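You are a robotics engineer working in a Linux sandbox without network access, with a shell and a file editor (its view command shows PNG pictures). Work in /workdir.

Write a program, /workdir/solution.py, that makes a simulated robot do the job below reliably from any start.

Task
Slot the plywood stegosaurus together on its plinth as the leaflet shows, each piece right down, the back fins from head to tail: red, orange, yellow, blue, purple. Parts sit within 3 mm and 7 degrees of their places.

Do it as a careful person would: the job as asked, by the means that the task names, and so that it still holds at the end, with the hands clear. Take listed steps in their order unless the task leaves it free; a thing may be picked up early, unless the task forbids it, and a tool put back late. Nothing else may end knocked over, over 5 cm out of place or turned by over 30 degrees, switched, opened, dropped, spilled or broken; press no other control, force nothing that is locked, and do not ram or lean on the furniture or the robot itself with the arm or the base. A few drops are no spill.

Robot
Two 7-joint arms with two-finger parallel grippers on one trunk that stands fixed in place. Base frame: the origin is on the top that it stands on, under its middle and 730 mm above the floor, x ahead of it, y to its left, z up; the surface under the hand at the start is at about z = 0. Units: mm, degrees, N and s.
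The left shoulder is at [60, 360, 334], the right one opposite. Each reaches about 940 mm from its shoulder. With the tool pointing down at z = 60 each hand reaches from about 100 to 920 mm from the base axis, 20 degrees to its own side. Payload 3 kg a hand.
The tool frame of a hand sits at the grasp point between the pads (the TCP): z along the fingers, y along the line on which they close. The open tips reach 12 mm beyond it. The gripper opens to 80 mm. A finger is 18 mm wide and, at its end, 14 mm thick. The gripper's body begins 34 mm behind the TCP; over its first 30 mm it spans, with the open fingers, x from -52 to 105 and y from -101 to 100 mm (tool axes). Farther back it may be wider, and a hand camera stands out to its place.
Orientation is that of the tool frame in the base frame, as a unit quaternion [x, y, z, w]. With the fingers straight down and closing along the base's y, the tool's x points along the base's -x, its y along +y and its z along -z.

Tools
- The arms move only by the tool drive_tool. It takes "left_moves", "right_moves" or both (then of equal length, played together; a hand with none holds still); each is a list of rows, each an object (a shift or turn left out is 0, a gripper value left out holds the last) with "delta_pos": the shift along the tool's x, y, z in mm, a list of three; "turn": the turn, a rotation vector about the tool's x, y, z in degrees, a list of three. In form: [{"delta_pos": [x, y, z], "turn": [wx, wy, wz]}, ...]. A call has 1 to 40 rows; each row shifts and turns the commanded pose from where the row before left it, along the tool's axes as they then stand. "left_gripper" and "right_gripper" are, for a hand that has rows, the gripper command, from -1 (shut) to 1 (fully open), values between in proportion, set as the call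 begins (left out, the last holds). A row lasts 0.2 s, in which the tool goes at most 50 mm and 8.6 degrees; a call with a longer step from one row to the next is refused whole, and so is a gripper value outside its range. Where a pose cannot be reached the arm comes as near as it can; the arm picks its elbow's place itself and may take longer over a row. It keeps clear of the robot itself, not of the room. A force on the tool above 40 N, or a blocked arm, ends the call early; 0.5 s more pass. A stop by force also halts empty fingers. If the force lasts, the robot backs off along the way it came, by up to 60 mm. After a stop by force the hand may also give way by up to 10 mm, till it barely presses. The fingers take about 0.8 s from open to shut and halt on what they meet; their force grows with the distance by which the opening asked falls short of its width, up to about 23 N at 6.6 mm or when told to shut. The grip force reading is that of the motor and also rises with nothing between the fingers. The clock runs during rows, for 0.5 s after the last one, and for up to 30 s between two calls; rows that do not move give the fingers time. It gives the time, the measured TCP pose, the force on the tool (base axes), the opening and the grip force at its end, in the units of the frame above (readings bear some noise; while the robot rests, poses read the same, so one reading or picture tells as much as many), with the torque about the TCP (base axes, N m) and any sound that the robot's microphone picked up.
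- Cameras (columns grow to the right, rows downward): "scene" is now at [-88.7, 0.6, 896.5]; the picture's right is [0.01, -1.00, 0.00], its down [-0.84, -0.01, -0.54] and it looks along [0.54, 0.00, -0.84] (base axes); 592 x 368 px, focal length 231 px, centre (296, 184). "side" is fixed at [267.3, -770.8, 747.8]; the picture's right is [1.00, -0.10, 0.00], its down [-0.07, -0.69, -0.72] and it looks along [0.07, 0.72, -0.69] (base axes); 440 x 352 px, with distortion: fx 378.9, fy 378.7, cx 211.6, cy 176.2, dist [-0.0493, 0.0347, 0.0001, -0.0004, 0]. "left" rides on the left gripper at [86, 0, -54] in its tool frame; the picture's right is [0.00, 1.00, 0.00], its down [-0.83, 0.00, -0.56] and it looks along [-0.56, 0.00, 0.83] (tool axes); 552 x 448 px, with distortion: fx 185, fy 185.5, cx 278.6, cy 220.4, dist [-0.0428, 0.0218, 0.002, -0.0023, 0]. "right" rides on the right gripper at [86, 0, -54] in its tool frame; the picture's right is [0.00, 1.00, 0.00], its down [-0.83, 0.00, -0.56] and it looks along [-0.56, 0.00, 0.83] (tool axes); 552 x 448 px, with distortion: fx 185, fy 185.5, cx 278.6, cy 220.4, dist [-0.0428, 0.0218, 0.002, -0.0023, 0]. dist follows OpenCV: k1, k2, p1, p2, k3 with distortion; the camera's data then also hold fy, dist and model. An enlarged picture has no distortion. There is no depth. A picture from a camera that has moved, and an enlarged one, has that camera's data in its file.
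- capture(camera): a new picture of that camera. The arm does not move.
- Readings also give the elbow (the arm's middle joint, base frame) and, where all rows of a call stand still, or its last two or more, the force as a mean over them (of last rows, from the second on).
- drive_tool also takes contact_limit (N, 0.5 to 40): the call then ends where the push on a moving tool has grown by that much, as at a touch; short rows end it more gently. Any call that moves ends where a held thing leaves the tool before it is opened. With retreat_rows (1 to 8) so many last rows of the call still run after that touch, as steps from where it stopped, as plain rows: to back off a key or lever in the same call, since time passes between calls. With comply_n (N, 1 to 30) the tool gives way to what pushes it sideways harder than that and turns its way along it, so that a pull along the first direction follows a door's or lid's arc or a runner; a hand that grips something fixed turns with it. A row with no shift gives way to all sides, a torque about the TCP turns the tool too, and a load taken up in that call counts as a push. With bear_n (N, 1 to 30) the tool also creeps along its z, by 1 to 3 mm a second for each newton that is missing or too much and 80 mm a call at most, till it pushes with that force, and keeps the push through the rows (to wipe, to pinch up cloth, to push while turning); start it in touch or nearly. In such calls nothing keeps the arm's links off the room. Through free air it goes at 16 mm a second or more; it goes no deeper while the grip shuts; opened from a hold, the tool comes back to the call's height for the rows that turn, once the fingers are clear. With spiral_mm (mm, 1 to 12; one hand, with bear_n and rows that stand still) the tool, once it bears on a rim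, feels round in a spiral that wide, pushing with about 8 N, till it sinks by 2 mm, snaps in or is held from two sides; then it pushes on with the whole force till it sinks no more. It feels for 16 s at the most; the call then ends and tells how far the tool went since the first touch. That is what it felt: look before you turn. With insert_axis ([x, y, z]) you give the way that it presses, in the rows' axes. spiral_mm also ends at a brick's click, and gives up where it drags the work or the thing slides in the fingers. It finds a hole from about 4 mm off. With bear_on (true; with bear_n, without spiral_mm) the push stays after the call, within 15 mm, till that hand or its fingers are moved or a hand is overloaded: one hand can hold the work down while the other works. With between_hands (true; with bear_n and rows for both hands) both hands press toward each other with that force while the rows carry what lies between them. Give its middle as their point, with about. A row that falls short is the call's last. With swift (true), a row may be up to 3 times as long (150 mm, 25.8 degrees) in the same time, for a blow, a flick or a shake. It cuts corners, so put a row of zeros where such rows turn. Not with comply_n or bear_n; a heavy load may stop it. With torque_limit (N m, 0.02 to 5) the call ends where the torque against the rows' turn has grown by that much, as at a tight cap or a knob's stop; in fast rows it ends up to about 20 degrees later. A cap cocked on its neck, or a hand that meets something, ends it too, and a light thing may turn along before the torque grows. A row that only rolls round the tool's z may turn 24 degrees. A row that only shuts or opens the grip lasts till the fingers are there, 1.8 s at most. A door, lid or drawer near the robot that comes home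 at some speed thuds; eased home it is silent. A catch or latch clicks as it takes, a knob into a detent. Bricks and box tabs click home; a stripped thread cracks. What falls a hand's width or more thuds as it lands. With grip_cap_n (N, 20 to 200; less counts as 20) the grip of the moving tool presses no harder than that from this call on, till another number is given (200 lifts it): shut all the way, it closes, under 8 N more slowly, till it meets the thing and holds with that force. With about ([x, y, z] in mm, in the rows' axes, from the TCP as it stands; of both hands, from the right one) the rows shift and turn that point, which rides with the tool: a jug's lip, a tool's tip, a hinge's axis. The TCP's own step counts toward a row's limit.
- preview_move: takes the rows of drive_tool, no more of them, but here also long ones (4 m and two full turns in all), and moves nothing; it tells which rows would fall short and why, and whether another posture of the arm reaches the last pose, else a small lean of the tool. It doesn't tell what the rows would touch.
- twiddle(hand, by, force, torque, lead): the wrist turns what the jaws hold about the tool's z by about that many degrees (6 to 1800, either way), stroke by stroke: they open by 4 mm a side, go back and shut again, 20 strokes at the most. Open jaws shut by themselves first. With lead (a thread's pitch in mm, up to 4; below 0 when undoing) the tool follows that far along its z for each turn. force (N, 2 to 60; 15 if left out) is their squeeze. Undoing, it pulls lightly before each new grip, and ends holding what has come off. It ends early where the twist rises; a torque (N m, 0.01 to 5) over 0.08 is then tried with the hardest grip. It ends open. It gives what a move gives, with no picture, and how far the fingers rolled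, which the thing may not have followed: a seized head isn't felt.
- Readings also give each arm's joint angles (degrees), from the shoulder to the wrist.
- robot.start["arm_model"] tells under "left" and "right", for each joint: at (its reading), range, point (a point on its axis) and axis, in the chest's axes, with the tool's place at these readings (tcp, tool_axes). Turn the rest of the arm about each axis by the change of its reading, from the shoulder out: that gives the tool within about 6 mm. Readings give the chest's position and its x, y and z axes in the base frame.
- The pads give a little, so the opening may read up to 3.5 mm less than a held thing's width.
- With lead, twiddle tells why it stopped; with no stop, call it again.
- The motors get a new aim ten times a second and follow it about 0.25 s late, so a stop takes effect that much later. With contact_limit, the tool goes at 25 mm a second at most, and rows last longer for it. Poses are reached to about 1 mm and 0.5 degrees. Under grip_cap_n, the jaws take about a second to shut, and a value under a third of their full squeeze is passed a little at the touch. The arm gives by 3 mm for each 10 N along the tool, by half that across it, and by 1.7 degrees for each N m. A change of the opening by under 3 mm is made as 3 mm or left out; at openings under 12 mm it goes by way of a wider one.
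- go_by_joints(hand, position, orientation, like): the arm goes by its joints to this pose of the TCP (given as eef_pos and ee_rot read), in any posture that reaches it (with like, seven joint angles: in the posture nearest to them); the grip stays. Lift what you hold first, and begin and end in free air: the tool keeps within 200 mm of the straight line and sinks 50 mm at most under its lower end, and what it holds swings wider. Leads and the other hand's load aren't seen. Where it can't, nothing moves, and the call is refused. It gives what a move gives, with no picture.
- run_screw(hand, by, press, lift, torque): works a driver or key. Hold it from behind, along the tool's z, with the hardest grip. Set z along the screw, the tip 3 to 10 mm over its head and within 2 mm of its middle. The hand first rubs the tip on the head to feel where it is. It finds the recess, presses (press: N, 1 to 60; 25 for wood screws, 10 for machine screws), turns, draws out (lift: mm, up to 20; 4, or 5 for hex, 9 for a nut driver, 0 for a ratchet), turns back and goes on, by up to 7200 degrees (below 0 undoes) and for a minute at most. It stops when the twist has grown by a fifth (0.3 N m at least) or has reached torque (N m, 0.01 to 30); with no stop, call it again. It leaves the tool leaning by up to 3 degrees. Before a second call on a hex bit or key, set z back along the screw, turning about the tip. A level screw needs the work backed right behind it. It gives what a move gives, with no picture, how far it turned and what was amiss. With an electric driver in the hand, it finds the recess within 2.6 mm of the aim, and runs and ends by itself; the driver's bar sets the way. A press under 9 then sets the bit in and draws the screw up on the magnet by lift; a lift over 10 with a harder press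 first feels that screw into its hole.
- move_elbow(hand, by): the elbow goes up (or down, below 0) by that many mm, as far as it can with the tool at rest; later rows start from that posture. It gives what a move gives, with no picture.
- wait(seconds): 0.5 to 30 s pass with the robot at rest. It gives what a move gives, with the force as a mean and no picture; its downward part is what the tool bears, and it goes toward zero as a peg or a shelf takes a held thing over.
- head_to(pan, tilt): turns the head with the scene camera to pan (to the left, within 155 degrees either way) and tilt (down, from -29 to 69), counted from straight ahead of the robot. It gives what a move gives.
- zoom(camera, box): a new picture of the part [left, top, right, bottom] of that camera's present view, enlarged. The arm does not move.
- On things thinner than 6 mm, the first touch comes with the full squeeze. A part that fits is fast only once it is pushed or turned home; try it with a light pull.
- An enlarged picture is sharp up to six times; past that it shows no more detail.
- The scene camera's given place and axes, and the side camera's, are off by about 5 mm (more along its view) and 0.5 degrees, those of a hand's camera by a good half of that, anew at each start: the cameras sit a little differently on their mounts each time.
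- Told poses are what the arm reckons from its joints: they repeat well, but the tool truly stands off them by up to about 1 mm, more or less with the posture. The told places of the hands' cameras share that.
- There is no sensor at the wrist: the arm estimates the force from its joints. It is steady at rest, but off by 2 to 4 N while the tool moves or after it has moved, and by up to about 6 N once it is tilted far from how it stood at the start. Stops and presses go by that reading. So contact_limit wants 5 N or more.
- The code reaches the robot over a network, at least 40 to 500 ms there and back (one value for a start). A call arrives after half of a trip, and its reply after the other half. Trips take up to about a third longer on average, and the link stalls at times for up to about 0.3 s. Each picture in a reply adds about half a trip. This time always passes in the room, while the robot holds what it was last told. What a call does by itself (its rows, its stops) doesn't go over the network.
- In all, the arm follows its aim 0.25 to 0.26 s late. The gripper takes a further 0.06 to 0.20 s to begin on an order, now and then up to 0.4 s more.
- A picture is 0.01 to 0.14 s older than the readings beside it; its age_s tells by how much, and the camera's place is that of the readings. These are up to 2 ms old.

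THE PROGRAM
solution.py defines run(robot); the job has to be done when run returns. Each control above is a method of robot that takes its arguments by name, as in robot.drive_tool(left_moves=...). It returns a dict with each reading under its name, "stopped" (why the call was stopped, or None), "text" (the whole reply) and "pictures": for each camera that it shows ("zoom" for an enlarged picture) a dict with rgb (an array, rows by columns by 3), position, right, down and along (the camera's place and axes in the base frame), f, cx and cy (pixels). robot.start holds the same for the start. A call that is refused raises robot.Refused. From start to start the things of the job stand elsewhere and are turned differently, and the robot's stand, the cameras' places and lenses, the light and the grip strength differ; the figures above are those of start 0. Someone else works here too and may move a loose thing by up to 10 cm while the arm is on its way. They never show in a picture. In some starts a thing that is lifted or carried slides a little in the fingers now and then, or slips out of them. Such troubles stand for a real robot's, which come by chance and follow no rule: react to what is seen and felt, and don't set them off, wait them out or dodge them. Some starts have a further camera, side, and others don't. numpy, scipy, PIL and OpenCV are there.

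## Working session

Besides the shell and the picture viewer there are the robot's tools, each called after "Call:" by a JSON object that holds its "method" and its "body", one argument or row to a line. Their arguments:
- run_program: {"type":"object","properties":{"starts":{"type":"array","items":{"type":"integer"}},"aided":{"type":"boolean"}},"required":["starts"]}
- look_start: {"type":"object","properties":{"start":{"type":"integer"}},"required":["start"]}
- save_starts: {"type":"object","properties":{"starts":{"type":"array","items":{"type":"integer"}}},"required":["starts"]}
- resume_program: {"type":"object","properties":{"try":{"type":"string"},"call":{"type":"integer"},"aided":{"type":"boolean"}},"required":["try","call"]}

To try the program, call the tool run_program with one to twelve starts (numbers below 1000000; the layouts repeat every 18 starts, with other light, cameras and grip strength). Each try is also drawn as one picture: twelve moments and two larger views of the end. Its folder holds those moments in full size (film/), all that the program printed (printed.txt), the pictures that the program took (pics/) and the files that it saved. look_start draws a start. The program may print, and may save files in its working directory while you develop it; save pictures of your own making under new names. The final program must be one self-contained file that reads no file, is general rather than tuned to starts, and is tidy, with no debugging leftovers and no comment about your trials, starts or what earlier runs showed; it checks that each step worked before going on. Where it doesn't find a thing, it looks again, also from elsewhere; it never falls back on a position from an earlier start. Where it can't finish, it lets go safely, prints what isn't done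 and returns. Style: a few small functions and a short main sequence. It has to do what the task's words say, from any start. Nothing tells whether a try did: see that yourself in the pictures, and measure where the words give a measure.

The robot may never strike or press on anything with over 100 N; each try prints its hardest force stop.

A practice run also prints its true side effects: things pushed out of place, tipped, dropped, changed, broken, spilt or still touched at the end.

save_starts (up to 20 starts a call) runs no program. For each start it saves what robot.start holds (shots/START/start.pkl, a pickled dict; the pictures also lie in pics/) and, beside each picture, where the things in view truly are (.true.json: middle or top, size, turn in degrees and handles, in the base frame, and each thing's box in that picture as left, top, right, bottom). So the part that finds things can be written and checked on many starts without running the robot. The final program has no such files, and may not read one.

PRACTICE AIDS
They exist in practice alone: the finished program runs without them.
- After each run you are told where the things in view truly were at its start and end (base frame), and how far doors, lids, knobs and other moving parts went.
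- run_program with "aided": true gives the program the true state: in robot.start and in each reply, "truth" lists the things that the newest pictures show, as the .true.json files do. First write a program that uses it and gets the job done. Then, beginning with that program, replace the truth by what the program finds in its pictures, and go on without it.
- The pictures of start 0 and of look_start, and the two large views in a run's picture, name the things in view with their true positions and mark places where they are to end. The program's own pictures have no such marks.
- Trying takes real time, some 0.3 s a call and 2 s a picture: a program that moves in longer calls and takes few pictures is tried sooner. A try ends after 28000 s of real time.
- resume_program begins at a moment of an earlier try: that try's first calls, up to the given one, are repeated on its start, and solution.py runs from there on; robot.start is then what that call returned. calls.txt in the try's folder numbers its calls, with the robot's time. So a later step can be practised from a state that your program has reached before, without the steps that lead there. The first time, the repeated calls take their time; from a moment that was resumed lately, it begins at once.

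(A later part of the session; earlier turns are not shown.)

```bash
cd /workdir && sed -n 420,900p dev/p4_work.py; grep -n "_floor" dev/p*.py
```

```text
            [keep(view.without(solid), [(solid, pose)], True) for view in views]  #D
            log('  AMISS', name)  #D
            self.seated.remove(name)

    def inspect(self):
        """Looks whether all still sits right; the legs are taken to, once the body sits on them."""
        views = self.look_round(self.plinth[:2, 3], 4, 150)
        seats = {name: self.seat_in(views, name, 3)[0] for name in self.seated
                 if SOLIDS[name] is not LEG or 'body' not in self.seated}
        for name, seat in seats.items():
            self.verify(name, seat, views)

    # -- choosing how

    def fits_seat(self, name, grasp, margin):
        """The piece's seats, either way round, at which a hand with this grasp keeps off the other things."""
        seats, others = both_ways(name, self.plinth @ SEATS[name]), self.things(but=name)
        return [seat for seat in seats if grasp.width == PLY and clearance(
            hand_skin(RELEASE), line(seat @ grasp.tool, raised(seat @ grasp.tool, 90)), others).min() > margin]

    def seatings(self, name, arm, grasp, margin=1.5):
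        """Those that the arm reaches, as (cost, seat, the tool's way down), the best first."""
        ways = [(seat, line(self.above(seat @ grasp.tool, name, grasp), seat @ grasp.tool, 4))
                for seat in self.fits_seat(name, grasp, margin)]
        return sorted(((self.planner(arm).cost(way), seat, way) for seat, way in ways), key=lambda seating: seating[0])

    def onward(self, name, arm, grasp):
        """The cost of getting a piece from this grasp to its seat, if need be by way of the other hand."""
        cost = min((seating[0] for seating in self.seatings(name, arm, grasp)), default=np.inf)
        finals = (final._replace(tool=way @ final.tool) for final in grasps(name)[:12]
                  if self.fits_seat(name, final, 1.5) for way in both_ways(name, np.eye(4)))
        return cost if cost < 25 else 25 if any(can_share(grasp, final) for final in finals) else 50

    def way_in(self, name, pose, grasp):
        """The tool's poses high over a piece, before it and at it, if the hand can get in and out with it."""
        goal, hand, others = pose @ grasp.tool, hand_skin(grasp.opening), self.things(but=name)
        load = put(inv(grasp.tool), SOLIDS[name].skin(5))
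        if clearance(hand, goal, others) < 1.5 or any(near(goal, other, 8, 12) for other in self.spoilt):
            return None
        for before in (raised(goal, 45), goal @ shift(z=-60))[grasp.width != PLY:]:
            top = self.above(before, name, grasp)
            out = line(raised(goal, 16), raised(before, 16)) + line(raised(before, 16), top)
            if (clearance(hand, line(before, goal) + line(top, before), self.things()).min() > 1.5
                    and clearance(hand, out, others).min() > 1
                    and clearance(load, out, others).min() > min(-2, clearance(load, goal, others))):
                return top, before, goal

    def options(self, name):
        """Yields the arms, grasps and ways in that take a loose piece, the best first."""
        found = []
        for grasp, pose in product(grasps(name), both_ways(name, self.loose[name])):
            while len(found) > 2 and found[1][0] < grasp.dislike + (25 if len(found) > 30 else 2):
                log('option', name, len(found), [(round(float(o[0]), 1), o[1].hand[0], o[3].width) for o in found[:4]])  #D
                yield found.pop(0)[1:]
            if way := self.way_in(name, pose, grasp):
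                for arm in self.arms:
                    poses = [*line(*way[:2], 3), way[2], *hoist(name, way[2], grasp)]
                    cost = self.planner(arm).cost(poses) + grasp.dislike + (arm is not self.arm)
                    if cost < np.inf:
                        found.append((cost + self.onward(name, arm, grasp), arm, pose, grasp, way))
                found.sort(key=lambda option: option[0])
        log('options', name, len(found), [(round(float(o[0]), 1), o[1].hand[0], o[3].width) for o in found[:6]])  #D
        yield from (option[1:] for option in found)

    # -- picking

    def measure(self, name, pose, reach):
        """The loose piece's pose as the hand now sees it; it is forgotten if it is no longer there."""
        view = self.look(box_round(pose, SOLIDS[name], 10), self.things(but=name))
        seen, support = settle([view], SOLIDS[name], pose, (reach, reach, 1, 1, 1, 1.5), reach + 1, around(1.5 * reach))
        log('  measure', six(seen), support, np.concatenate(offset(pose, seen)))  #D
        if support < 0.6 or not near(pose, seen, 11, 6):
            keep(view, [(SOLIDS[name], seen)], True)  #D
            self.refuted.append((SOLIDS[name], self.loose.pop(name)))
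            raise Trouble('it is not where it was seen')
        self.loose[name] = seen
        return seen

    def approach(self, name):
        """Brings a hand over a loose piece; gives the piece's pose, the grasp and the way in."""
        for arm, pose, grasp, way in islice(self.options(name), 30):
            self.use(arm)
            if self.travel(arm, [*way, *hoist(name, way[-1], grasp)]):
                return pose, grasp, way
            self.park(arm)
        self.shove(name)
        raise Trouble('it had to be shoved into the open')

    def pick(self, name):
        self.last_place = self.loose[name][:3, 3]
        pose, grasp, (top, before, goal) = self.approach(name)
        arm, lead, steps = self.arm, inv(goal) @ before, line(top, before)
        log('  chose', arm.hand, six(pose), six(grasp.tool), grasp.width, (before - goal)[:3, 3])  #D
        free = np.cumprod(clearance(hand_skin(80), steps, self.things()) > 10).sum()
        pose = self.measure(name, pose, 4)
        arm.move(shift(*(steps[max(free - 1, 0)] - goal)[:3, 3]) @ pose @ grasp.tool, speed=5, contact_limit=10)
        pose = self.measure(name, pose, 2)
        self.spoilt.append(pose @ grasp.tool)
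        self.close_in(arm, pose @ grasp.tool, lead, grasp)
        self.spoilt.pop()
        self.lifted.add(name)
        self.held, self.grasp = name, grasp.made(self.loose.pop(name), arm.pose)
        self.lift(hoist(name, arm.aim, grasp) or [raised(pose @ grasp.tool @ lead, 16)])

    def lift(self, way_out):
        self.arm.slide(raised(self.arm.aim, 16), speed=4)
        for pose in way_out:
            if not self.arm.slide(pose, speed=12):
                self.arm.slide(pose, speed=5, contact_limit=10)
        self.rise(self.arm)
        self.check_hold()

    def tracks(self, name):
        """Ways to shove a loose piece into the open, as a frame behind it whose x leads there and a length."""
        solid, pose, others, tracks = SOLIDS[name], self.loose[name], self.things(but=name), []
        skin, middle = put(pose, solid.skin(5)), put(pose, solid.patches[:, 0]).mean(0)
        least = min(0, clearance(skin, np.eye(4), others)) - 1.5
        for angle, length in product(range(0, 360, 15), (30, 60, 120)):
            track = shift(*middle[:2], np.clip(middle[2] - 2, 4, 40)) @ turn(z=angle)
            step, (ahead, aside, _) = shift(*(length * track[:3, 0])), put(inv(track), skin).T
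            if clearance(skin, line(np.eye(4), step), others).min() > least:
                lack = max(0, 70 - self.room(put(step, skin), name)) + length / 15
                for off in (0, -18, 18, -36, 36):
                    if aside.min() < off < aside.max():
                        behind = track @ shift(ahead[abs(aside - off) < 15].min() - 20, off)
                        tracks.append((lack + abs(off) + self.rng.uniform(0, 12), behind, length + 8))
        return [track[1:] for track in sorted(tracks, key=lambda track: track[0])]

    def shoves(self, name):
        """The arms and the tool's poses (high, behind the piece, done) for such shoves with the shut fingers."""
        hands = np.array([turn(z=yaw) @ turn(y=180 + lean) @ shift(9 * np.sign(lean), 0, -9.5)
                          for lean, yaw in product((0, 20, -20, 38, 52), range(0, 360, 30))])
        for track, length in self.tracks(name):
            step, tours = shift(*(length * track[:3, 0])), []
            for start in (track @ hands)[clearance(hand_skin(0), track @ hands, self.things()) > 2.5]:
                top = self.above(start)
                way = line(start, step @ start) + line(step @ start, step @ top)
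                if (len(tours) < 12 and clearance(hand_skin(0), line(top, start), self.things()).min() > 2
                        and clearance(hand_skin(0), way, self.things(but=name)).min() > 2):
                    tours += [(arm, [top, start, step @ start]) for arm in self.arms]
            yield from self.easiest(tours)[:2]

    def shove(self, name):
        """Shoves a piece that no hand gets at into the open."""
        for arm, (top, start, end) in islice(self.shoves(name), 8):
            log('SHOVE', name, arm.hand, six(start), (end - start)[:2, 3])  #D
            self.use(arm)
            if self.travel(arm, [top, start, end]):
                arm.grip(0)
                self.last_place = end[:3, 3]
                if arm.slide(raised(start, 12), speed=5, contact_limit=10):
                    arm.steer(raised(start, 12), 1, 1)
                    if arm.slide(start, speed=2, contact_limit=6) and arm.slide(end, speed=5, contact_limit=8):
                        arm.slide(shift(*(-10 * (end - start)[:3, 3] / norm((end - start)[:3, 3]))) @ end)
                    log('  shoved', (arm.pose - end)[:3, 3], arm.force)  #D
                del self.loose[name]
                return self.rise(arm)
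        raise Lost('no hand gets at it')

    @staticmethod
    def close_in(arm, goal, lead, grasp):
        """Brings the open fingers round the piece and shuts them; draws back if that fails."""
        arm.grip(grasp.opening)
        arm.move(goal @ lead, speed=8, contact_limit=10)
        arm.steer(goal @ lead, 0.6, 0.5)
        if arm.slide(goal, speed=5, contact_limit=10):
            if grasp.width != PLY:
                arm.slide(goal @ shift(z=7), speed=1, contact_limit=6)
            arm.grip(0)
        log('  gripped', arm.gap, grasp.width, arm.force, np.concatenate(offset(goal, arm.pose)))  #D
        if not grips(arm, grasp):
            arm.grip(grasp.opening)
            arm.slide(goal @ lead, speed=8)
            raise Trouble('the fingers missed it')

    def check_grip(self):
        if not grips(self.arm, self.grasp):
            raise Trouble('it slipped out of the fingers')

    def slides(self):
        """The poses to which the held piece may have slid or swung between the pads."""
        solid, tool = SOLIDS[self.held], self.arm.pose
        poses = tool @ (SLIDES if self.grasp.width == PLY else SWINGS) @ inv(self.grasp.tool)
        return poses[solid.distance((inv(poses) @ tool)[:, :3, 3]) < 7] if self.grasp.width == PLY else poses

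    def check_hold(self):
        """Measures how the piece sits in the fingers; it counts as having slid only if the picture plainly says so."""
        self.check_grip()
        (solid, pose), by_face = self.load(), self.grasp.width == PLY
        view = self.look(box_round(pose, solid, 20) if by_face or solid is not BODY else None)
        if by_face:
            kept = settle([view], solid, self.load()[1], (2, 0.5, 2, 0.5, 0.15, 0.5), 2, around(1.5, 'xz'))
            others = [settle([view], solid, pose, IN_HAND, 2, around(1.5, 'xz'))
                      for pose, _ in search(view, solid, self.slides(), IN_HAND, rate=band)[:3]]
        else:
            kept = fit([view], solid, self.load()[1], (3,) * 6, 3)
            others = search(view, solid, self.slides(), (3,) * 6)
        pose, support = best_of([kept, *others], [view], solid)
        log('    kept', kept[1], agreement(view, solid, kept[0]), 'best', support, agreement(view, solid, pose), np.concatenate(offset(kept[0], pose)))  #D
        if kept[1] > min(0.8, support - 0.1) and agreement(view, solid, kept[0]) > 0.9 * agreement(view, solid, pose):
            pose, support = kept
        slid = not near(self.grasp.tool, inv(pose) @ self.arm.pose, 2.5, 2.5)  #D
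        log('  SLID' if slid else '  hold', np.concatenate(offset(self.grasp.tool, inv(pose) @ self.arm.pose)), support, self.arm.gap)  #D
        if slid or support < .8: keep(view, [(solid, pose)], True)  #D
        self.note_hold(pose, support > 0.4)

    def check_face(self):
        """Has the other hand look at the held piece's face: edge-on, its turn between the pads shows poorly."""
        self.rise(self.arm)
        arm, (solid, pose) = self.other(self.arm), self.load()
        spot = shift(*pose[:3, 3]) @ shift(0, 330 * arm.side, 150) @ turn(z=-90 * arm.side) @ turn(y=155)
        if self.travel(arm, [spot]):
            view = self.cameras[arm].look(box_round(pose, solid, 30), hand_parts(self.arm.pose, self.arm.gap + 1))
            for pose, support in search(view, solid, self.slides(), IN_HAND)[:1]:
                log('  FACE', np.concatenate(offset(self.grasp.tool, inv(pose) @ self.arm.pose)), support); keep(view, [(solid, pose)], True)  #D
                self.note_hold(pose, support > 0.6)
        self.park(arm)

    def note_hold(self, pose, sure):
        if sure:
            self.grasp = self.grasp._replace(tool=inv(pose) @ self.arm.pose)

    # -- passing a piece to the other hand

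    def passes(self, name, taker):
        """The grasps in which the other hand can take the piece over, and where, the best first."""
        giver, first, seconds = self.arm, self.grasp, []
        for grasp, way in product(grasps(name), both_ways(name, np.eye(4))):
            second = grasp._replace(tool=way @ grasp.tool)
            if len(seconds) < 12 and can_share(first, second):
                seconds.append((second.dislike + self.onward(name, taker, second), second))
        options, hung = [], dangles(name, first) and hangings(self.load()[1], giver.pose)
        for onward, second in sorted(seconds, key=lambda option: option[0]):
            for pose in hung or meetings(first, second, giver.side):
                pose = self.above(pose @ first.tool, name, first) @ inv(first.tool)
                postures, costs = self.planner(giver).postures([pose @ first.tool @ shift(z=z) for z in (0, -80)])
                if costs.min(initial=np.inf) < 15:
                    way = [pose @ second.tool @ shift(z=z) for z in (-120, 0)]
                    cost = self.planner(taker, postures[costs.argmin()]).cost(way, meeting=True)
                    options.append((onward + costs.min() + cost + sag(name, pose, first), pose, second))
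            if any(option[0] < onward + 3 for option in options):
                break
        options.sort(key=lambda option: option[0])
        log('PASSES', name, [round(float(o[0]), 1) for o in sorted(seconds, key=lambda o: o[0])[:5]], [round(float(o[0]), 1) for o in options[:6]])  #D
        return [option[1:] for option in options[:4] if option[0] < np.inf]

    def meet(self, name, taker):
        """Brings the hands together; gives the piece's pose and the grasp in which it is to be taken."""
        for pose, grasp in self.passes(name, taker):
            self.park(taker)
            if self.travel(self.arm, [pose @ self.grasp.tool @ shift(z=z) for z in (0, -80)]):
                self.check_hold()
                pose = self.load()[1]
                way = [pose @ grasp.tool @ shift(z=z) for z in (-120, -60)]
                if can_share(self.grasp, grasp, 1) and self.travel(taker, way, meeting=True):
                    return pose, grasp
        raise Trouble('the hands cannot meet')

    def eye(self, taker, pose, reach):
        """The held piece's pose as the hand that is to take it sees it."""
        solid = SOLIDS[self.held]
        view = self.cameras[taker].look(box_round(pose, solid, 12), hand_parts(self.arm.pose, self.arm.gap + 1))
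        seen, support = fit([view], solid, pose, (reach / 2,) * 3 + (reach,) * 3, reach)
        log('  taker sees', np.concatenate(offset(pose, seen)), support); keep(view, [(solid, seen)], True)  #D
        if support > 0.4:
            return seen
        for seen, support in search(view, solid, self.slides(), (3,) * 6)[:1]:
            log('  SWUNG', np.concatenate(offset(pose, seen)), support); keep(view, [(solid, seen)], True)  #D
            if support > 0.7:
                self.note_hold(seen, True)
                raise Trouble('it has swung in the fingers')
        return pose

    def hand_over(self, name):
        giver, taker = self.arm, self.other(self.arm)
        pose, grasp = self.meet(name, taker)
        log('  meet', six(pose), six(grasp.tool), grasp.width)  #D
        try:
            for back, reach in ((120, 6), (60, 2)):
                taker.move(pose @ grasp.tool @ shift(z=-back), gap=80 if back > 100 else grasp.opening + 10)
                pose = self.eye(taker, pose, reach)
            self.close_in(taker, pose @ grasp.tool, shift(z=-50), grasp)
        except Trouble:
            taker.slide(pose @ grasp.tool @ shift(z=-120))
            raise
        giver.grip(self.grasp.opening)
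        self.arm, self.grasp = taker, grasp.made(pose, taker.pose)
        giver.slide(giver.aim @ shift(z=-80), speed=10)
        taker.slide(taker.aim @ shift(z=-60), speed=10)
        self.park(giver)
        self.check_hold()

    # -- placing

    def carry(self, name):
        """Brings the piece over its seat, by way of the other hand if the grasp does not suit; gives that seat."""
        for _ in range(4):
            self.rise(self.arm)
            for _, seat, way in self.seatings(name, self.arm, self.grasp, -0.5):
                if self.travel(self.arm, way):
                    return seat
            self.hand_over(name)
        raise Trouble('no hand can bring it to its seat')

    def sight(self, name, flip, reach):
        """The piece's seat, from fresh looks at the piece and at the part that takes it."""
        self.check_hold()
        if not self.fits_seat(name, self.grasp, -1):
            raise Trouble('it has slid too far in the fingers')
        solid, place = base_of(name)
        view = self.look(box_round(self.plinth @ place, solid, reach), self.things() + [self.load()])
        seat, support = self.seat_in([view], name, reach)
        if support < 0.35:
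            raise Trouble('its seat is not where it was seen')
        return seat @ flip

    def sink(self, name, goal, depth):
        """Lowers the piece into its slot, working it to and fro if it sticks; tells whether it got right down."""
        arm = self.arm
        arm.steer(raised(goal, depth + 2), 0.35, 0.3)
        arm.slide(raised(arm.aim, -depth - 6), speed=1, contact_limit=5)
        log('  down', arm.pose[2, 3] - goal[2, 3], arm.force)  #D
        self.check_grip()
        if arm.pose[2, 3] - goal[2, 3] >= 3.5:
            pressed = raised(arm.aim, -2)
            for aside in (0, 1.6, -1.6, 0):
                arm.slide(shift(*(aside * self.plinth[:3, 1 if name in FIN_SCALES else 0])) @ pressed, speed=0.4)
            arm.slide(raised(arm.aim, goal[2, 3] - 4 - arm.aim[2, 3]), speed=1, contact_limit=6)
            log('  DOWN2', arm.pose[2, 3] - goal[2, 3], arm.force)  #D
            self.check_grip()
        return arm.pose[2, 3] - goal[2, 3] < 3.5

    def place(self, name):
        flip = inv(self.plinth @ SEATS[name]) @ self.carry(name)
        arm, depth = self.arm, 30 if name in FIN_SCALES else 40 if name == 'body' else 15
        seat = self.sight(name, flip, 5)
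        for attempt, aside in enumerate(((0, 0), (0, 0), (0, 0.5), (0, -0.5), (2, 0), (-2, 0), (0, 1), (0, -1))):
            if name != 'body' and attempt == (1 if name in FIN_SCALES else 3):
                self.check_face()
            arm.move(raised(seat @ self.grasp.tool, depth + 8), speed=5, contact_limit=10)
            seat = self.sight(name, flip, 2)
            goal = seat @ shift(*aside) @ self.grasp.tool
            if self.sink(name, goal, depth):
                break
            arm.move(raised(arm.aim, goal[2, 3] + depth + 4 - arm.aim[2, 3]), speed=4)
        else:
            raise Trouble('it does not go into its slot')
        self.seated.append(name)
        self.let_go()
        views = [self.look(box_round(seat, SOLIDS[name], 10), self.model())
                 for aside in (0, 60) if arm.slide(arm.aim @ shift(y=aside))]
        self.verify(name, seat, views)

    def let_go(self):
        self.arm.grip(max(RELEASE, self.grasp.width + 7))
        self.last_place = self.arm.pose[:3, 3].copy()
        self.held = self.grasp = None
        self.arm.slide(raised(self.arm.aim, 30), speed=6)
        self.rise(self.arm)
        self.arm.grip(80)

    def set_down(self):
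        """Stands the piece that is held on the freest part of the top."""
        points = put(inv(self.grasp.tool), SOLIDS[self.held].skin(9))
        spots = [shift(x, y, 30) @ turn(z=yaw) @ DOWN
                 for x, y, yaw in product(range(200, 420, 40), range(-520, 400, 40), (0, 90))]
        for spot in (spots[i] for i in np.argsort(-self.room([put(spot, points) for spot in spots]))[:100]):
            if self.travel(self.arm, [self.above(spot, self.held, self.grasp), spot]):
                break
        log('SET DOWN', self.arm.pose[:3, 3])  #D
        if grips(self.arm, self.grasp):
            self.arm.slide(raised(self.arm.aim, 15 - self.arm.aim[2, 3]), speed=5, contact_limit=7)
        self.let_go()

    # -- the steps, with what to do when one fails

    def fit_in(self, name):
        """Gets one piece seated, from wherever it is."""
        for base in ['body'] if name in FIN_SCALES else ['front legs', 'hind legs'] if name == 'body' else []:
            if base not in self.seated:
                self.fit_in(base)
        if name not in (self.held, *self.loose, *self.seated):
            self.find(name)
        if name in self.loose:
            self.pick(name)
        if self.held:
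            self.place(name)
        if name not in self.seated:
            raise Trouble('it does not sit right')

    def persist(self, step, *args):
        """Does a step; after a mishap it draws back and begins that step anew."""
        stuck = False
        for attempt in range(14):
            try:
                if attempt:
                    self.draw_back(set_down=stuck)
                    stuck = bool(self.held)
                return step(*args)
            except (Trouble, self.robot.Refused) as trouble:
                log('TROUBLE', *args, trouble, self.arm.pose[:3, 3], self.arm.gap)  #D
                last = trouble
        raise Lost(last)

    def draw_back(self, set_down):
        """Gets both hands clear; a piece that is still held is kept unless it is to be set down."""
        self.arm.note(self.robot.wait(seconds=0.5))
        if self.held and not grips(self.arm, self.grasp):
            print('LOST', self.held, self.arm.pose[:3, 3].round())  #D
            self.let_go()
        self.rise(self.arm)
        self.park(self.other(self.arm))
        if not self.held:
            self.arm.grip(80)
        elif set_down:
            self.set_down()
            self.measure_plinth()
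            self.inspect()

    def build(self):
        """Seats the pieces in turn; a fin that cannot be had for now is left till the others are out of the way."""
        for name in SOLIDS:
            try:
                self.persist(self.fit_in, name)
            except Lost as trouble:
                if name not in FIN_SCALES:
                    raise
                print(f'The {name} fin has to wait: {trouble}')
                self.persist(self.finish)
        self.persist(self.inspect)

    def finish(self):
        self.draw_back(set_down=True)
        self.park(self.arm)


def run(robot):
    builder = Builder(robot)
    try:
        builder.persist(builder.start)
        builder.persist(builder.survey)
        for _ in range(3):
            if len(builder.seated) < len(SOLIDS):
                builder.build()
    except Lost as trouble:
        print('Giving up:', trouble)
    with suppress(Lost):
        builder.persist(builder.finish)
    left = [name for name in SOLIDS if name not in builder.seated]
    print('Not seated: ' + ', '.join(left) if left else 'The stegosaurus is built.')
dev/p2_vision.py:193:def band(view, solid, poses, _floor):
```

Call:
{"method": "run_program", "body": {
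  "starts": [57,48]
}}

```text
start 57: the program ran to its end; ended at 935 s after 645 calls; force stops 0; side effects: none; picture: runs/039_start57/film.png
truly, at the start (base frame, mm): leg piece middle [131.0, 203.0, 62.0], turned 12.0 degrees; leg piece middle [144.0, 148.0, 62.0], turned 12.0 degrees; stegosaurus body middle [385.0, -74.0, 57.0], turned -89.0 degrees; red back fin middle [293.0, -371.0, 38.0], turned 6.0 degrees; orange back fin middle [306.0, -503.0, 42.0], turned 6.0 degrees; yellow back fin middle [297.0, -415.0, 46.0], turned 6.0 degrees; blue back fin middle [288.0, -328.0, 44.0], turned 6.0 degrees; purple back fin middle [302.0, -459.0, 40.0], turned 6.0 degrees; fin rack middle [297.0, -415.0, 12.0], turned -84.0 degrees; stegosaurus leaflet middle [552.0, 217.0, 133.0], turned -92.0 degrees; body rack middle [385.0, -71.0, 12.0], turned 1.0 degrees
truly, at the end (base frame, mm): leg piece middle [240.0, -50.0, 66.0], turned 0.0 degrees; leg piece middle [240.0, -150.0, 66.0], turned 0.0 degrees; stegosaurus body middle [240.0, -102.0, 120.0], turned -90.0 degrees; red back fin middle [240.0, -16.0, 136.0], turned 0.0 degrees; orange back fin middle [240.0, -58.0, 159.0], turned 0.0 degrees; yellow back fin middle [240.0, -100.0, 169.0], turned 0.0 degrees; blue back fin middle [240.0, -142.0, 161.0], turned 0.0 degrees; purple back fin middle [239.0, -184.0, 138.0], turned -1.0 degrees; fin rack middle [298.0, -417.0, 12.0], turned -84.0 degrees; letter p type block middle [290.0, -880.0, 12.0], turned -90.0 degrees; letter o type block middle [190.0, -880.0, 12.0], turned -90.0 degrees
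LOST red [ 313. -368.  236.]
The stegosaurus is built.

start 48: the program ran to its end; ended at 2032 s after 1737 calls; force stops 0; side effects: none; picture: runs/039_start48/film.png
truly, at the start (base frame, mm): leg piece middle [211.0, 261.0, 62.0], turned -33.0 degrees; leg piece middle [181.0, 214.0, 62.0], turned -33.0 degrees; stegosaurus body middle [432.0, -30.0, 57.0], turned -99.0 degrees; red back fin middle [233.0, -292.0, 38.0], turned -8.0 degrees; orange back fin middle [214.0, -422.0, 42.0], turned -8.0 degrees; yellow back fin middle [226.0, -335.0, 46.0], turned -8.0 degrees; blue back fin middle [239.0, -248.0, 44.0], turned -8.0 degrees; purple back fin middle [220.0, -379.0, 40.0], turned -8.0 degrees; stegosaurus leaflet middle [595.0, 187.0, 133.0], turned -90.0 degrees; body rack middle [433.0, -27.0, 12.0], turned -9.0 degrees; fin rack middle [226.0, -335.0, 12.0], turned -98.0 degrees; slate plinth middle [290.0, -50.0, 15.0], turned -90.0 degrees
truly, at the end (base frame, mm): leg piece middle [290.0, -100.0, 66.0], turned 0.0 degrees; leg piece middle [290.0, 0.0, 66.0], turned 0.0 degrees; stegosaurus body middle [290.0, -52.0, 120.0], turned -90.0 degrees; red back fin middle [289.0, 34.0, 136.0], turned -179.0 degrees; orange back fin middle [290.0, -8.0, 159.0], turned 0.0 degrees; yellow back fin middle [290.0, -50.0, 169.0], turned 0.0 degrees; blue back fin middle [290.0, -92.0, 161.0], turned 0.0 degrees; purple back fin middle [220.0, -380.0, 40.0], turned -8.0 degrees; letter p type block middle [340.0, -830.0, 12.0], turned -90.0 degrees; letter o type block middle [240.0, -830.0, 12.0], turned -90.0 degrees; star type block middle [140.0, -830.0, 12.0], turned -90.0 degrees; letter d type block middle [340.0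, -905.0, 12.0], turned -90.0 degrees; star type block middle [240.0, -905.0, 12.0], turned -90.0 degrees; fin rack middle [226.0, -336.0, 12.0], turned -98.0 degrees
The purple fin has to wait: it is nowhere to be seen
The purple fin has to wait: it is nowhere to be seen
The purple fin has to wait: it is nowhere to be seen
Not seated: purple
```

```bash
cd /workdir && ls runs/039_start48 | head -30; grep -n -E "seen|TROUBLE|LOST|BARRED|hints|TUMBLE|measure|chose" runs/039_start48/log.txt | cut -c1-200 | head -120
```

```text
calls.txt
film
film.png
k001.jpg
k001.pkl
k002.jpg
k002.pkl
k003.jpg
k004.jpg
k005.jpg
k005.pkl
k006.jpg
k006.pkl
k007.jpg
k007.pkl
k008.jpg
k008.pkl
k009.jpg
k009.pkl
k010.jpg
k010.pkl
k011.jpg
k011.pkl
k012.jpg
k012.pkl
k013.jpg
k014.jpg
k015.jpg
k016.jpg
k017.jpg
7:  plinth seen [292.24 -46.92   0.68   0.28   0.   -90.16] 0.71
8:  seen teal [184.34 217.34  11.78  -0.15   0.39 147.71] 0.94
9:  seen teal [216.27 264.82  11.92  -0.9    0.69 146.7 ] 0.87
10:  seen green [436.12 -24.81  11.92   0.3    0.22 -99.25] 0.88
11:  seen red [ 233.15 -287.83   12.01   -0.28    0.01  171.13] 0.9
12:  seen yellow [ 227.5  -332.5    12.02    0.63    0.29  171.53] 0.91
13:  seen blue [ 238.94 -244.06   12.04   -0.62   -0.73  171.61] 0.93
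14:  seen teal [184.69 218.15  11.73  -0.58   0.21 147.67] 0.95
15:  seen teal [216.54 265.03  11.9   -1.03   0.77 146.41] 0.92
16:  seen green [436.08 -24.61  12.01   0.38   0.3  -99.18] 0.89
17:  seen green [436.07 -24.94  11.8    0.23   0.27 -99.2 ] 0.89
18:  seen red [ 233.57 -287.7    12.06   -0.63    0.09  171.04] 0.9
19:  seen yellow [ 227.06 -332.61   12.05    0.7    -0.19  171.44] 0.93
20:  seen blue [ 239.37 -244.55   12.01    0.29    0.28   -8.48] 0.88
22:  seen red [ 231.03 -291.79   12.09   -0.07   -0.68  171.86] 0.87
23:  seen orange [ 212.83 -424.4    11.39   -0.15    0.27  171.98] 0.76
24:  seen yellow [ 225.28 -335.76   13.78    0.29   -0.1   171.8 ] 0.91
25:  seen blue [ 237.96 -248.96   11.99    0.86    0.16  171.49] 0.83
26:  seen purple [ 219.2  -381.53   11.8    -1.45   -0.45   -8.32] 0.88
28:  seen green [431.12 -27.95  12.3   -0.19   0.27 -99.22] 0.79
30:  seen teal [178.32 212.49  11.13   0.52  -0.22 146.82] 0.92
31:  seen teal [209.27 260.    11.6    0.65  -0.19 147.09] 0.95
36:  chose left [178.32 212.49  11.13  -0.52   0.22 -33.18] [ 12.   0.  72. 180. -45. 180.] 9 [ 0.  0. 45.]
37:  measure [179.95 213.84  12.42  -0.39   0.26 -32.89] 0.86 [0.62 2.   1.31 0.13 0.03 0.3 ]
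38:  measure [180.31 213.67  12.62  -0.39   0.07 -32.85] 1.0 [ 0.39  0.05  0.2   0.   -0.18  0.03]
55:  chose left [209.27 260.    11.6   -0.65   0.19 -32.91] [ 12.   0.  72. 180. -45. 180.] 9 [ 0.  0. 45.]
56:  measure [209.98 260.61  12.74  -0.34   0.21 -32.96] 0.98 [ 0.26  0.89  1.15  0.3   0.02 -0.04]
57:  measure [210.37 261.06  12.55  -0.28   0.21 -32.91] 1.0 [ 0.09  0.59 -0.19  0.07  0.    0.04]
75:  chose left [431.12 -27.95  12.3   -0.19   0.27 -99.22] [  0.   0.  63. 180.   0. 180.] 9 [ 0.  0. 45.]
76:  measure [431.88 -26.69  12.45  -0.21   0.04 -99.24] 0.95 [-1.36  0.54  0.14 -0.02 -0.23 -0.02]
77:  measure [432.27 -26.71  13.22  -0.09   0.15 -99.24] 0.88 [-0.05  0.38  0.78  0.12  0.11 -0.  ]
93:  chose left [ 231.03 -291.79   12.09   -0.07   -0.68  171.86] [ 18.   0.  40. 180.  15. 180.] 9 [ 0.  0. 45.]
94:  measure [ 232.93 -291.9    12.2    -0.04    0.13  171.76] 0.93 [-1.89 -0.16  0.12  0.03  0.81 -0.1 ]
95:  measure [ 232.83 -291.94   12.86   -0.07    0.31  171.71] 0.95 [ 0.09  0.05  0.66 -0.03  0.18 -0.05]
112:  chose right [ 212.83 -424.4    11.39    0.15   -0.27   -8.02] [ 20.   0.  44. 180. -45. 180.] 9 [ 0.  0. 45.]
113:  measure [ 213.89 -422.26   11.88   -0.07    0.15   -7.87] 0.85 [ 0.76  2.27  0.48 -0.21  0.43  0.16]
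114:  measure [ 214.5  -422.03   12.07    0.03    0.13   -7.81] 0.88 [ 0.57  0.31  0.2   0.1  -0.03  0.05]
130:  chose right [ 225.28 -335.76   13.78   -0.29    0.1    -8.2 ] [ 20.   0.  44. 180. -45. 180.] 9 [ 0.  0. 45.]
131:  measure [ 226.18 -335.12   13.08   -0.01    0.15   -7.83] 0.98 [ 0.8   0.76 -0.69  0.28  0.05  0.38]
132:  measure [ 226.41 -334.96   12.99   -0.08    0.15   -7.83] 0.99 [ 0.21  0.19 -0.09 -0.07 -0.   -0.  ]
148:  chose right [ 237.96 -248.96   11.99   -0.86   -0.16   -8.51] [ 22.   0.  45. 180. -70. 180.] 9 [55.75 -8.03 20.67]
149:  measure [ 238.49 -248.69   12.53   -0.05    0.     -7.88] 0.9 [0.49 0.33 0.55 0.8  0.16 0.63]
150:  measure [ 238.87 -248.46   12.58   -0.04    0.09   -7.89] 1.0 [ 0.35  0.29  0.04  0.01  0.09 -0.01]
166:  chose right [ 219.2  -381.53   11.8    -1.45   -0.45   -8.32] [ 22.   0.  45. 180. -55. 180.] 9 [ 0.  0. 45.]
167:  measure [ 224.89 -380.81   12.29   -0.4    -0.06   -8.07] 0.36 [5.53 1.53 0.48 1.05 0.39 0.25]
169:TROUBLE purple it is not where it was seen [ 240.4 -383.8  279.1] 80.0
173:  hints [(0.52, array([ 219., -382.])), (0.51, array([ 219., -379.]))]
175:  TUMBLE [ 192.07 -376.45   47.65  172.16  -72.39    0.42] [ 218.23 -380.03   39.35] 0.35
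181:  TUMBLE [ 193.98 -377.14   43.89 -172.17   81.21 -178.89] [ 221.15 -380.39   39.7 ] 0.37
188:  hints []
190:  hints []
192:  hints []
196:  hints [(0.57, array([ 228, -378])), (0.44, array([ 219, -390]))]
198:  TUMBLE [ 192.05 -375.39   46.49  171.98   73.83  165.1 ] [ 218.48 -378.42   38.86] 0.43
204:  TUMBLE [ 193.71 -376.85   44.82 -173.69   80.86 -179.67] [ 220.89 -379.73   40.45] 0.34
212:  hints [(0.69, array([ 218, -397])), (0.58, array([ 227, -394]))]
214:  TUMBLE [ 193.87 -376.75   45.67  169.82  -80.25    2.02] [ 220.87 -380.69   41.06] 0.39
220:  TUMBLE [ 192.63 -376.81   46.54 -164.69   75.53 -173.69] [ 219.13 -381.23   39.87] 0.32
228:  hints [(0.07, array([542,  40]))]
230:  TUMBLE [570.65  45.62 114.85 145.96   9.96  87.07] [585.92  40.86  92.26] 0.11
239:  hints []
243:  hints [(0.61, array([ 210, -400])), (0.56, array([ 216, -394]))]
246:  TUMBLE [ 193.94 -377.86   44.91  149.46  -80.25   22.09] [ 221.   -382.06   40.87] 0.23
252:  TUMBLE [ 194.16 -376.74   45.75  168.37  -80.72    3.64] [ 221.21 -380.61   41.38] 0.32
260:  hints []
264:  hints [(0.29, array([ 221, -375]))]
266:  TUMBLE [ 193.85 -375.88   45.34 -171.77  -80.59  -16.18] [ 220.91 -379.6    40.86] 0.5
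274:  hints [(0.13, array([536,  30])), (0.06, array([548,  45]))]
276:  TUMBLE [627.81   0.6  179.39 -65.47   0.39  82.75] [602.84   3.86 190.88] 0.0
282:  TUMBLE [671.96  43.19  53.84  43.7  -21.45 -69.19] [651.49  43.23  72.46] 0.07
290:  hints [(0.69, array([ 229, -362])), (0.61, array([ 226, -368]))]
292:  TUMBLE [ 249.37 -382.71   42.59 -164.81   77.11    8.35] [ 222.56 -379.32   36.63] 0.45
298:  TUMBLE [ 245.62 -383.14   30.56   21.96  -75.68  -33.08] [ 219.14 -378.24   36.91] 0.43
323:  hints [(0.53, array([ 219., -382.])), (0.49, array([ 219., -379.]))]
325:  TUMBLE [ 194.33 -376.63   46.58  169.44  -79.89    1.97] [ 221.27 -380.77   41.8 ] 0.42
331:  TUMBLE [ 193.37 -377.37   44.48  150.18  -78.33   20.2 ] [ 220.19 -382.17   39.62] 0.38
338:  hints []
340:  hints []
342:  hints []
346:  hints [(0.58, array([ 228, -378])), (0.46, array([ 222, -390]))]
348:  TUMBLE [ 193.03 -375.56   46.34  175.79   77.41  167.53] [ 219.77 -379.39   40.32] 0.47
354:  TUMBLE [ 193.37 -376.7    46.1   173.27  -78.77   -0.13] [ 220.33 -380.     40.75] 0.4
362:  hints [(0.68, array([ 218, -397])), (0.59, array([ 227, -394]))]
364:  TUMBLE [ 194.4  -377.88   46.35 -149.33   79.41 -157.75] [ 221.4  -382.08   41.98] 0.39
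370:  TUMBLE [ 193.92 -376.8    47.01 -169.79   79.13 -177.54] [ 220.86 -380.56   41.87] 0.38
378:  hints [(0.06, array([551,  58])), (0.05, array([539,  43]))]
380:  TUMBLE [ 620.66   -0.96  200.13  -88.37   52.79 -111.92] [646.09 -11.87 200.61] 0.0
386:  TUMBLE [566.51  47.53 121.38 145.07  14.06  81.86] [581.41  39.83  99.37] 0.13
395:  hints []
399:  hints [(0.61, array([ 210, -400])), (0.56, array([ 216, -394]))]
402:  TUMBLE [ 194.66 -377.04   46.22  162.94  -81.65    8.93] [ 221.78 -380.99   42.38] 0.36
408:  TUMBLE [ 194.19 -376.93   46.52  168.89  -80.43    3.41] [ 221.24 -380.66   42.  ] 0.34
416:  hints []
420:  hints [(0.32, array([ 221, -375]))]
422:  TUMBLE [ 192.12 -376.99   44.97  161.32  -75.42   10.54] [ 218.69 -381.06   38.37] 0.39
430:  hints [(0.12, array([536,  30]))]
432:  TUMBLE [670.62 -12.62 156.11  62.68  13.67 -93.18] [645.9  -14.25 168.46] 0.0
440:  hints [(0.69, array([ 229, -362])), (0.61, array([ 226, -368]))]
442:  TUMBLE [ 192.97 -375.48   45.77  173.76   77.51  165.57] [ 219.73 -379.26   39.82] 0.6
448:  TUMBLE [ 194.07 -376.57   46.74  169.8   -79.24    1.14] [ 220.92 -380.93   41.65] 0.48
473:  hints [(0.52, array([ 219., -382.])), (0.5, array([ 219., -379.]))]
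475:  TUMBLE [ 191.68 -374.99   47.    170.87   71.26  163.39] [ 217.73 -378.18   38.21] 0.42
481:  TUMBLE [ 194.19 -376.8    45.96  167.75  -80.52    4.89] [ 221.27 -380.37   41.51] 0.4
488:  hints []
490:  hints []
492:  hints []
496:  hints [(0.57, array([ 228, -378])), (0.44, array([ 219, -390]))]
498:  TUMBLE [ 191.75 -376.99   46.7   165.03  -72.51    6.16] [ 217.87 -381.36   38.67] 0.34
504:  TUMBLE [ 193.78 -376.77   46.05  171.02  -79.86    1.68] [ 220.81 -380.3    41.24] 0.38
512:  hints [(0.68, array([ 218, -397])), (0.58, array([ 227, -394]))]
514:  TUMBLE [ 193.39 -376.32   30.97  -35.22   80.24  -46.7 ] [ 220.29 -381.59   34.81] 0.47
520:  TUMBLE [ 192.51 -376.9    46.43  165.07  -75.41    6.73] [ 219.05 -380.95   39.69] 0.34
528:  hints [(0.05, array([542,  43]))]
530:  TUMBLE [ 647.02  -27.28  166.76   68.35  -22.53 -144.93] [635.44  -3.98 176.19] 0.0
539:  hints []
543:  hints [(0.61, array([ 210, -400])), (0.55, array([ 216, -394]))]
546:  TUMBLE [ 191.42 -375.95   37.72   48.46  -83.63  121.58] [ 218.62 -380.64   39.76] 0.47
552:  TUMBLE [ 193.42 -377.19   44.98  154.6   -79.24   16.47] [ 220.34 -381.62   40.32] 0.3
560:  hints []
564:  hints [(0.29, array([ 221, -375]))]
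```

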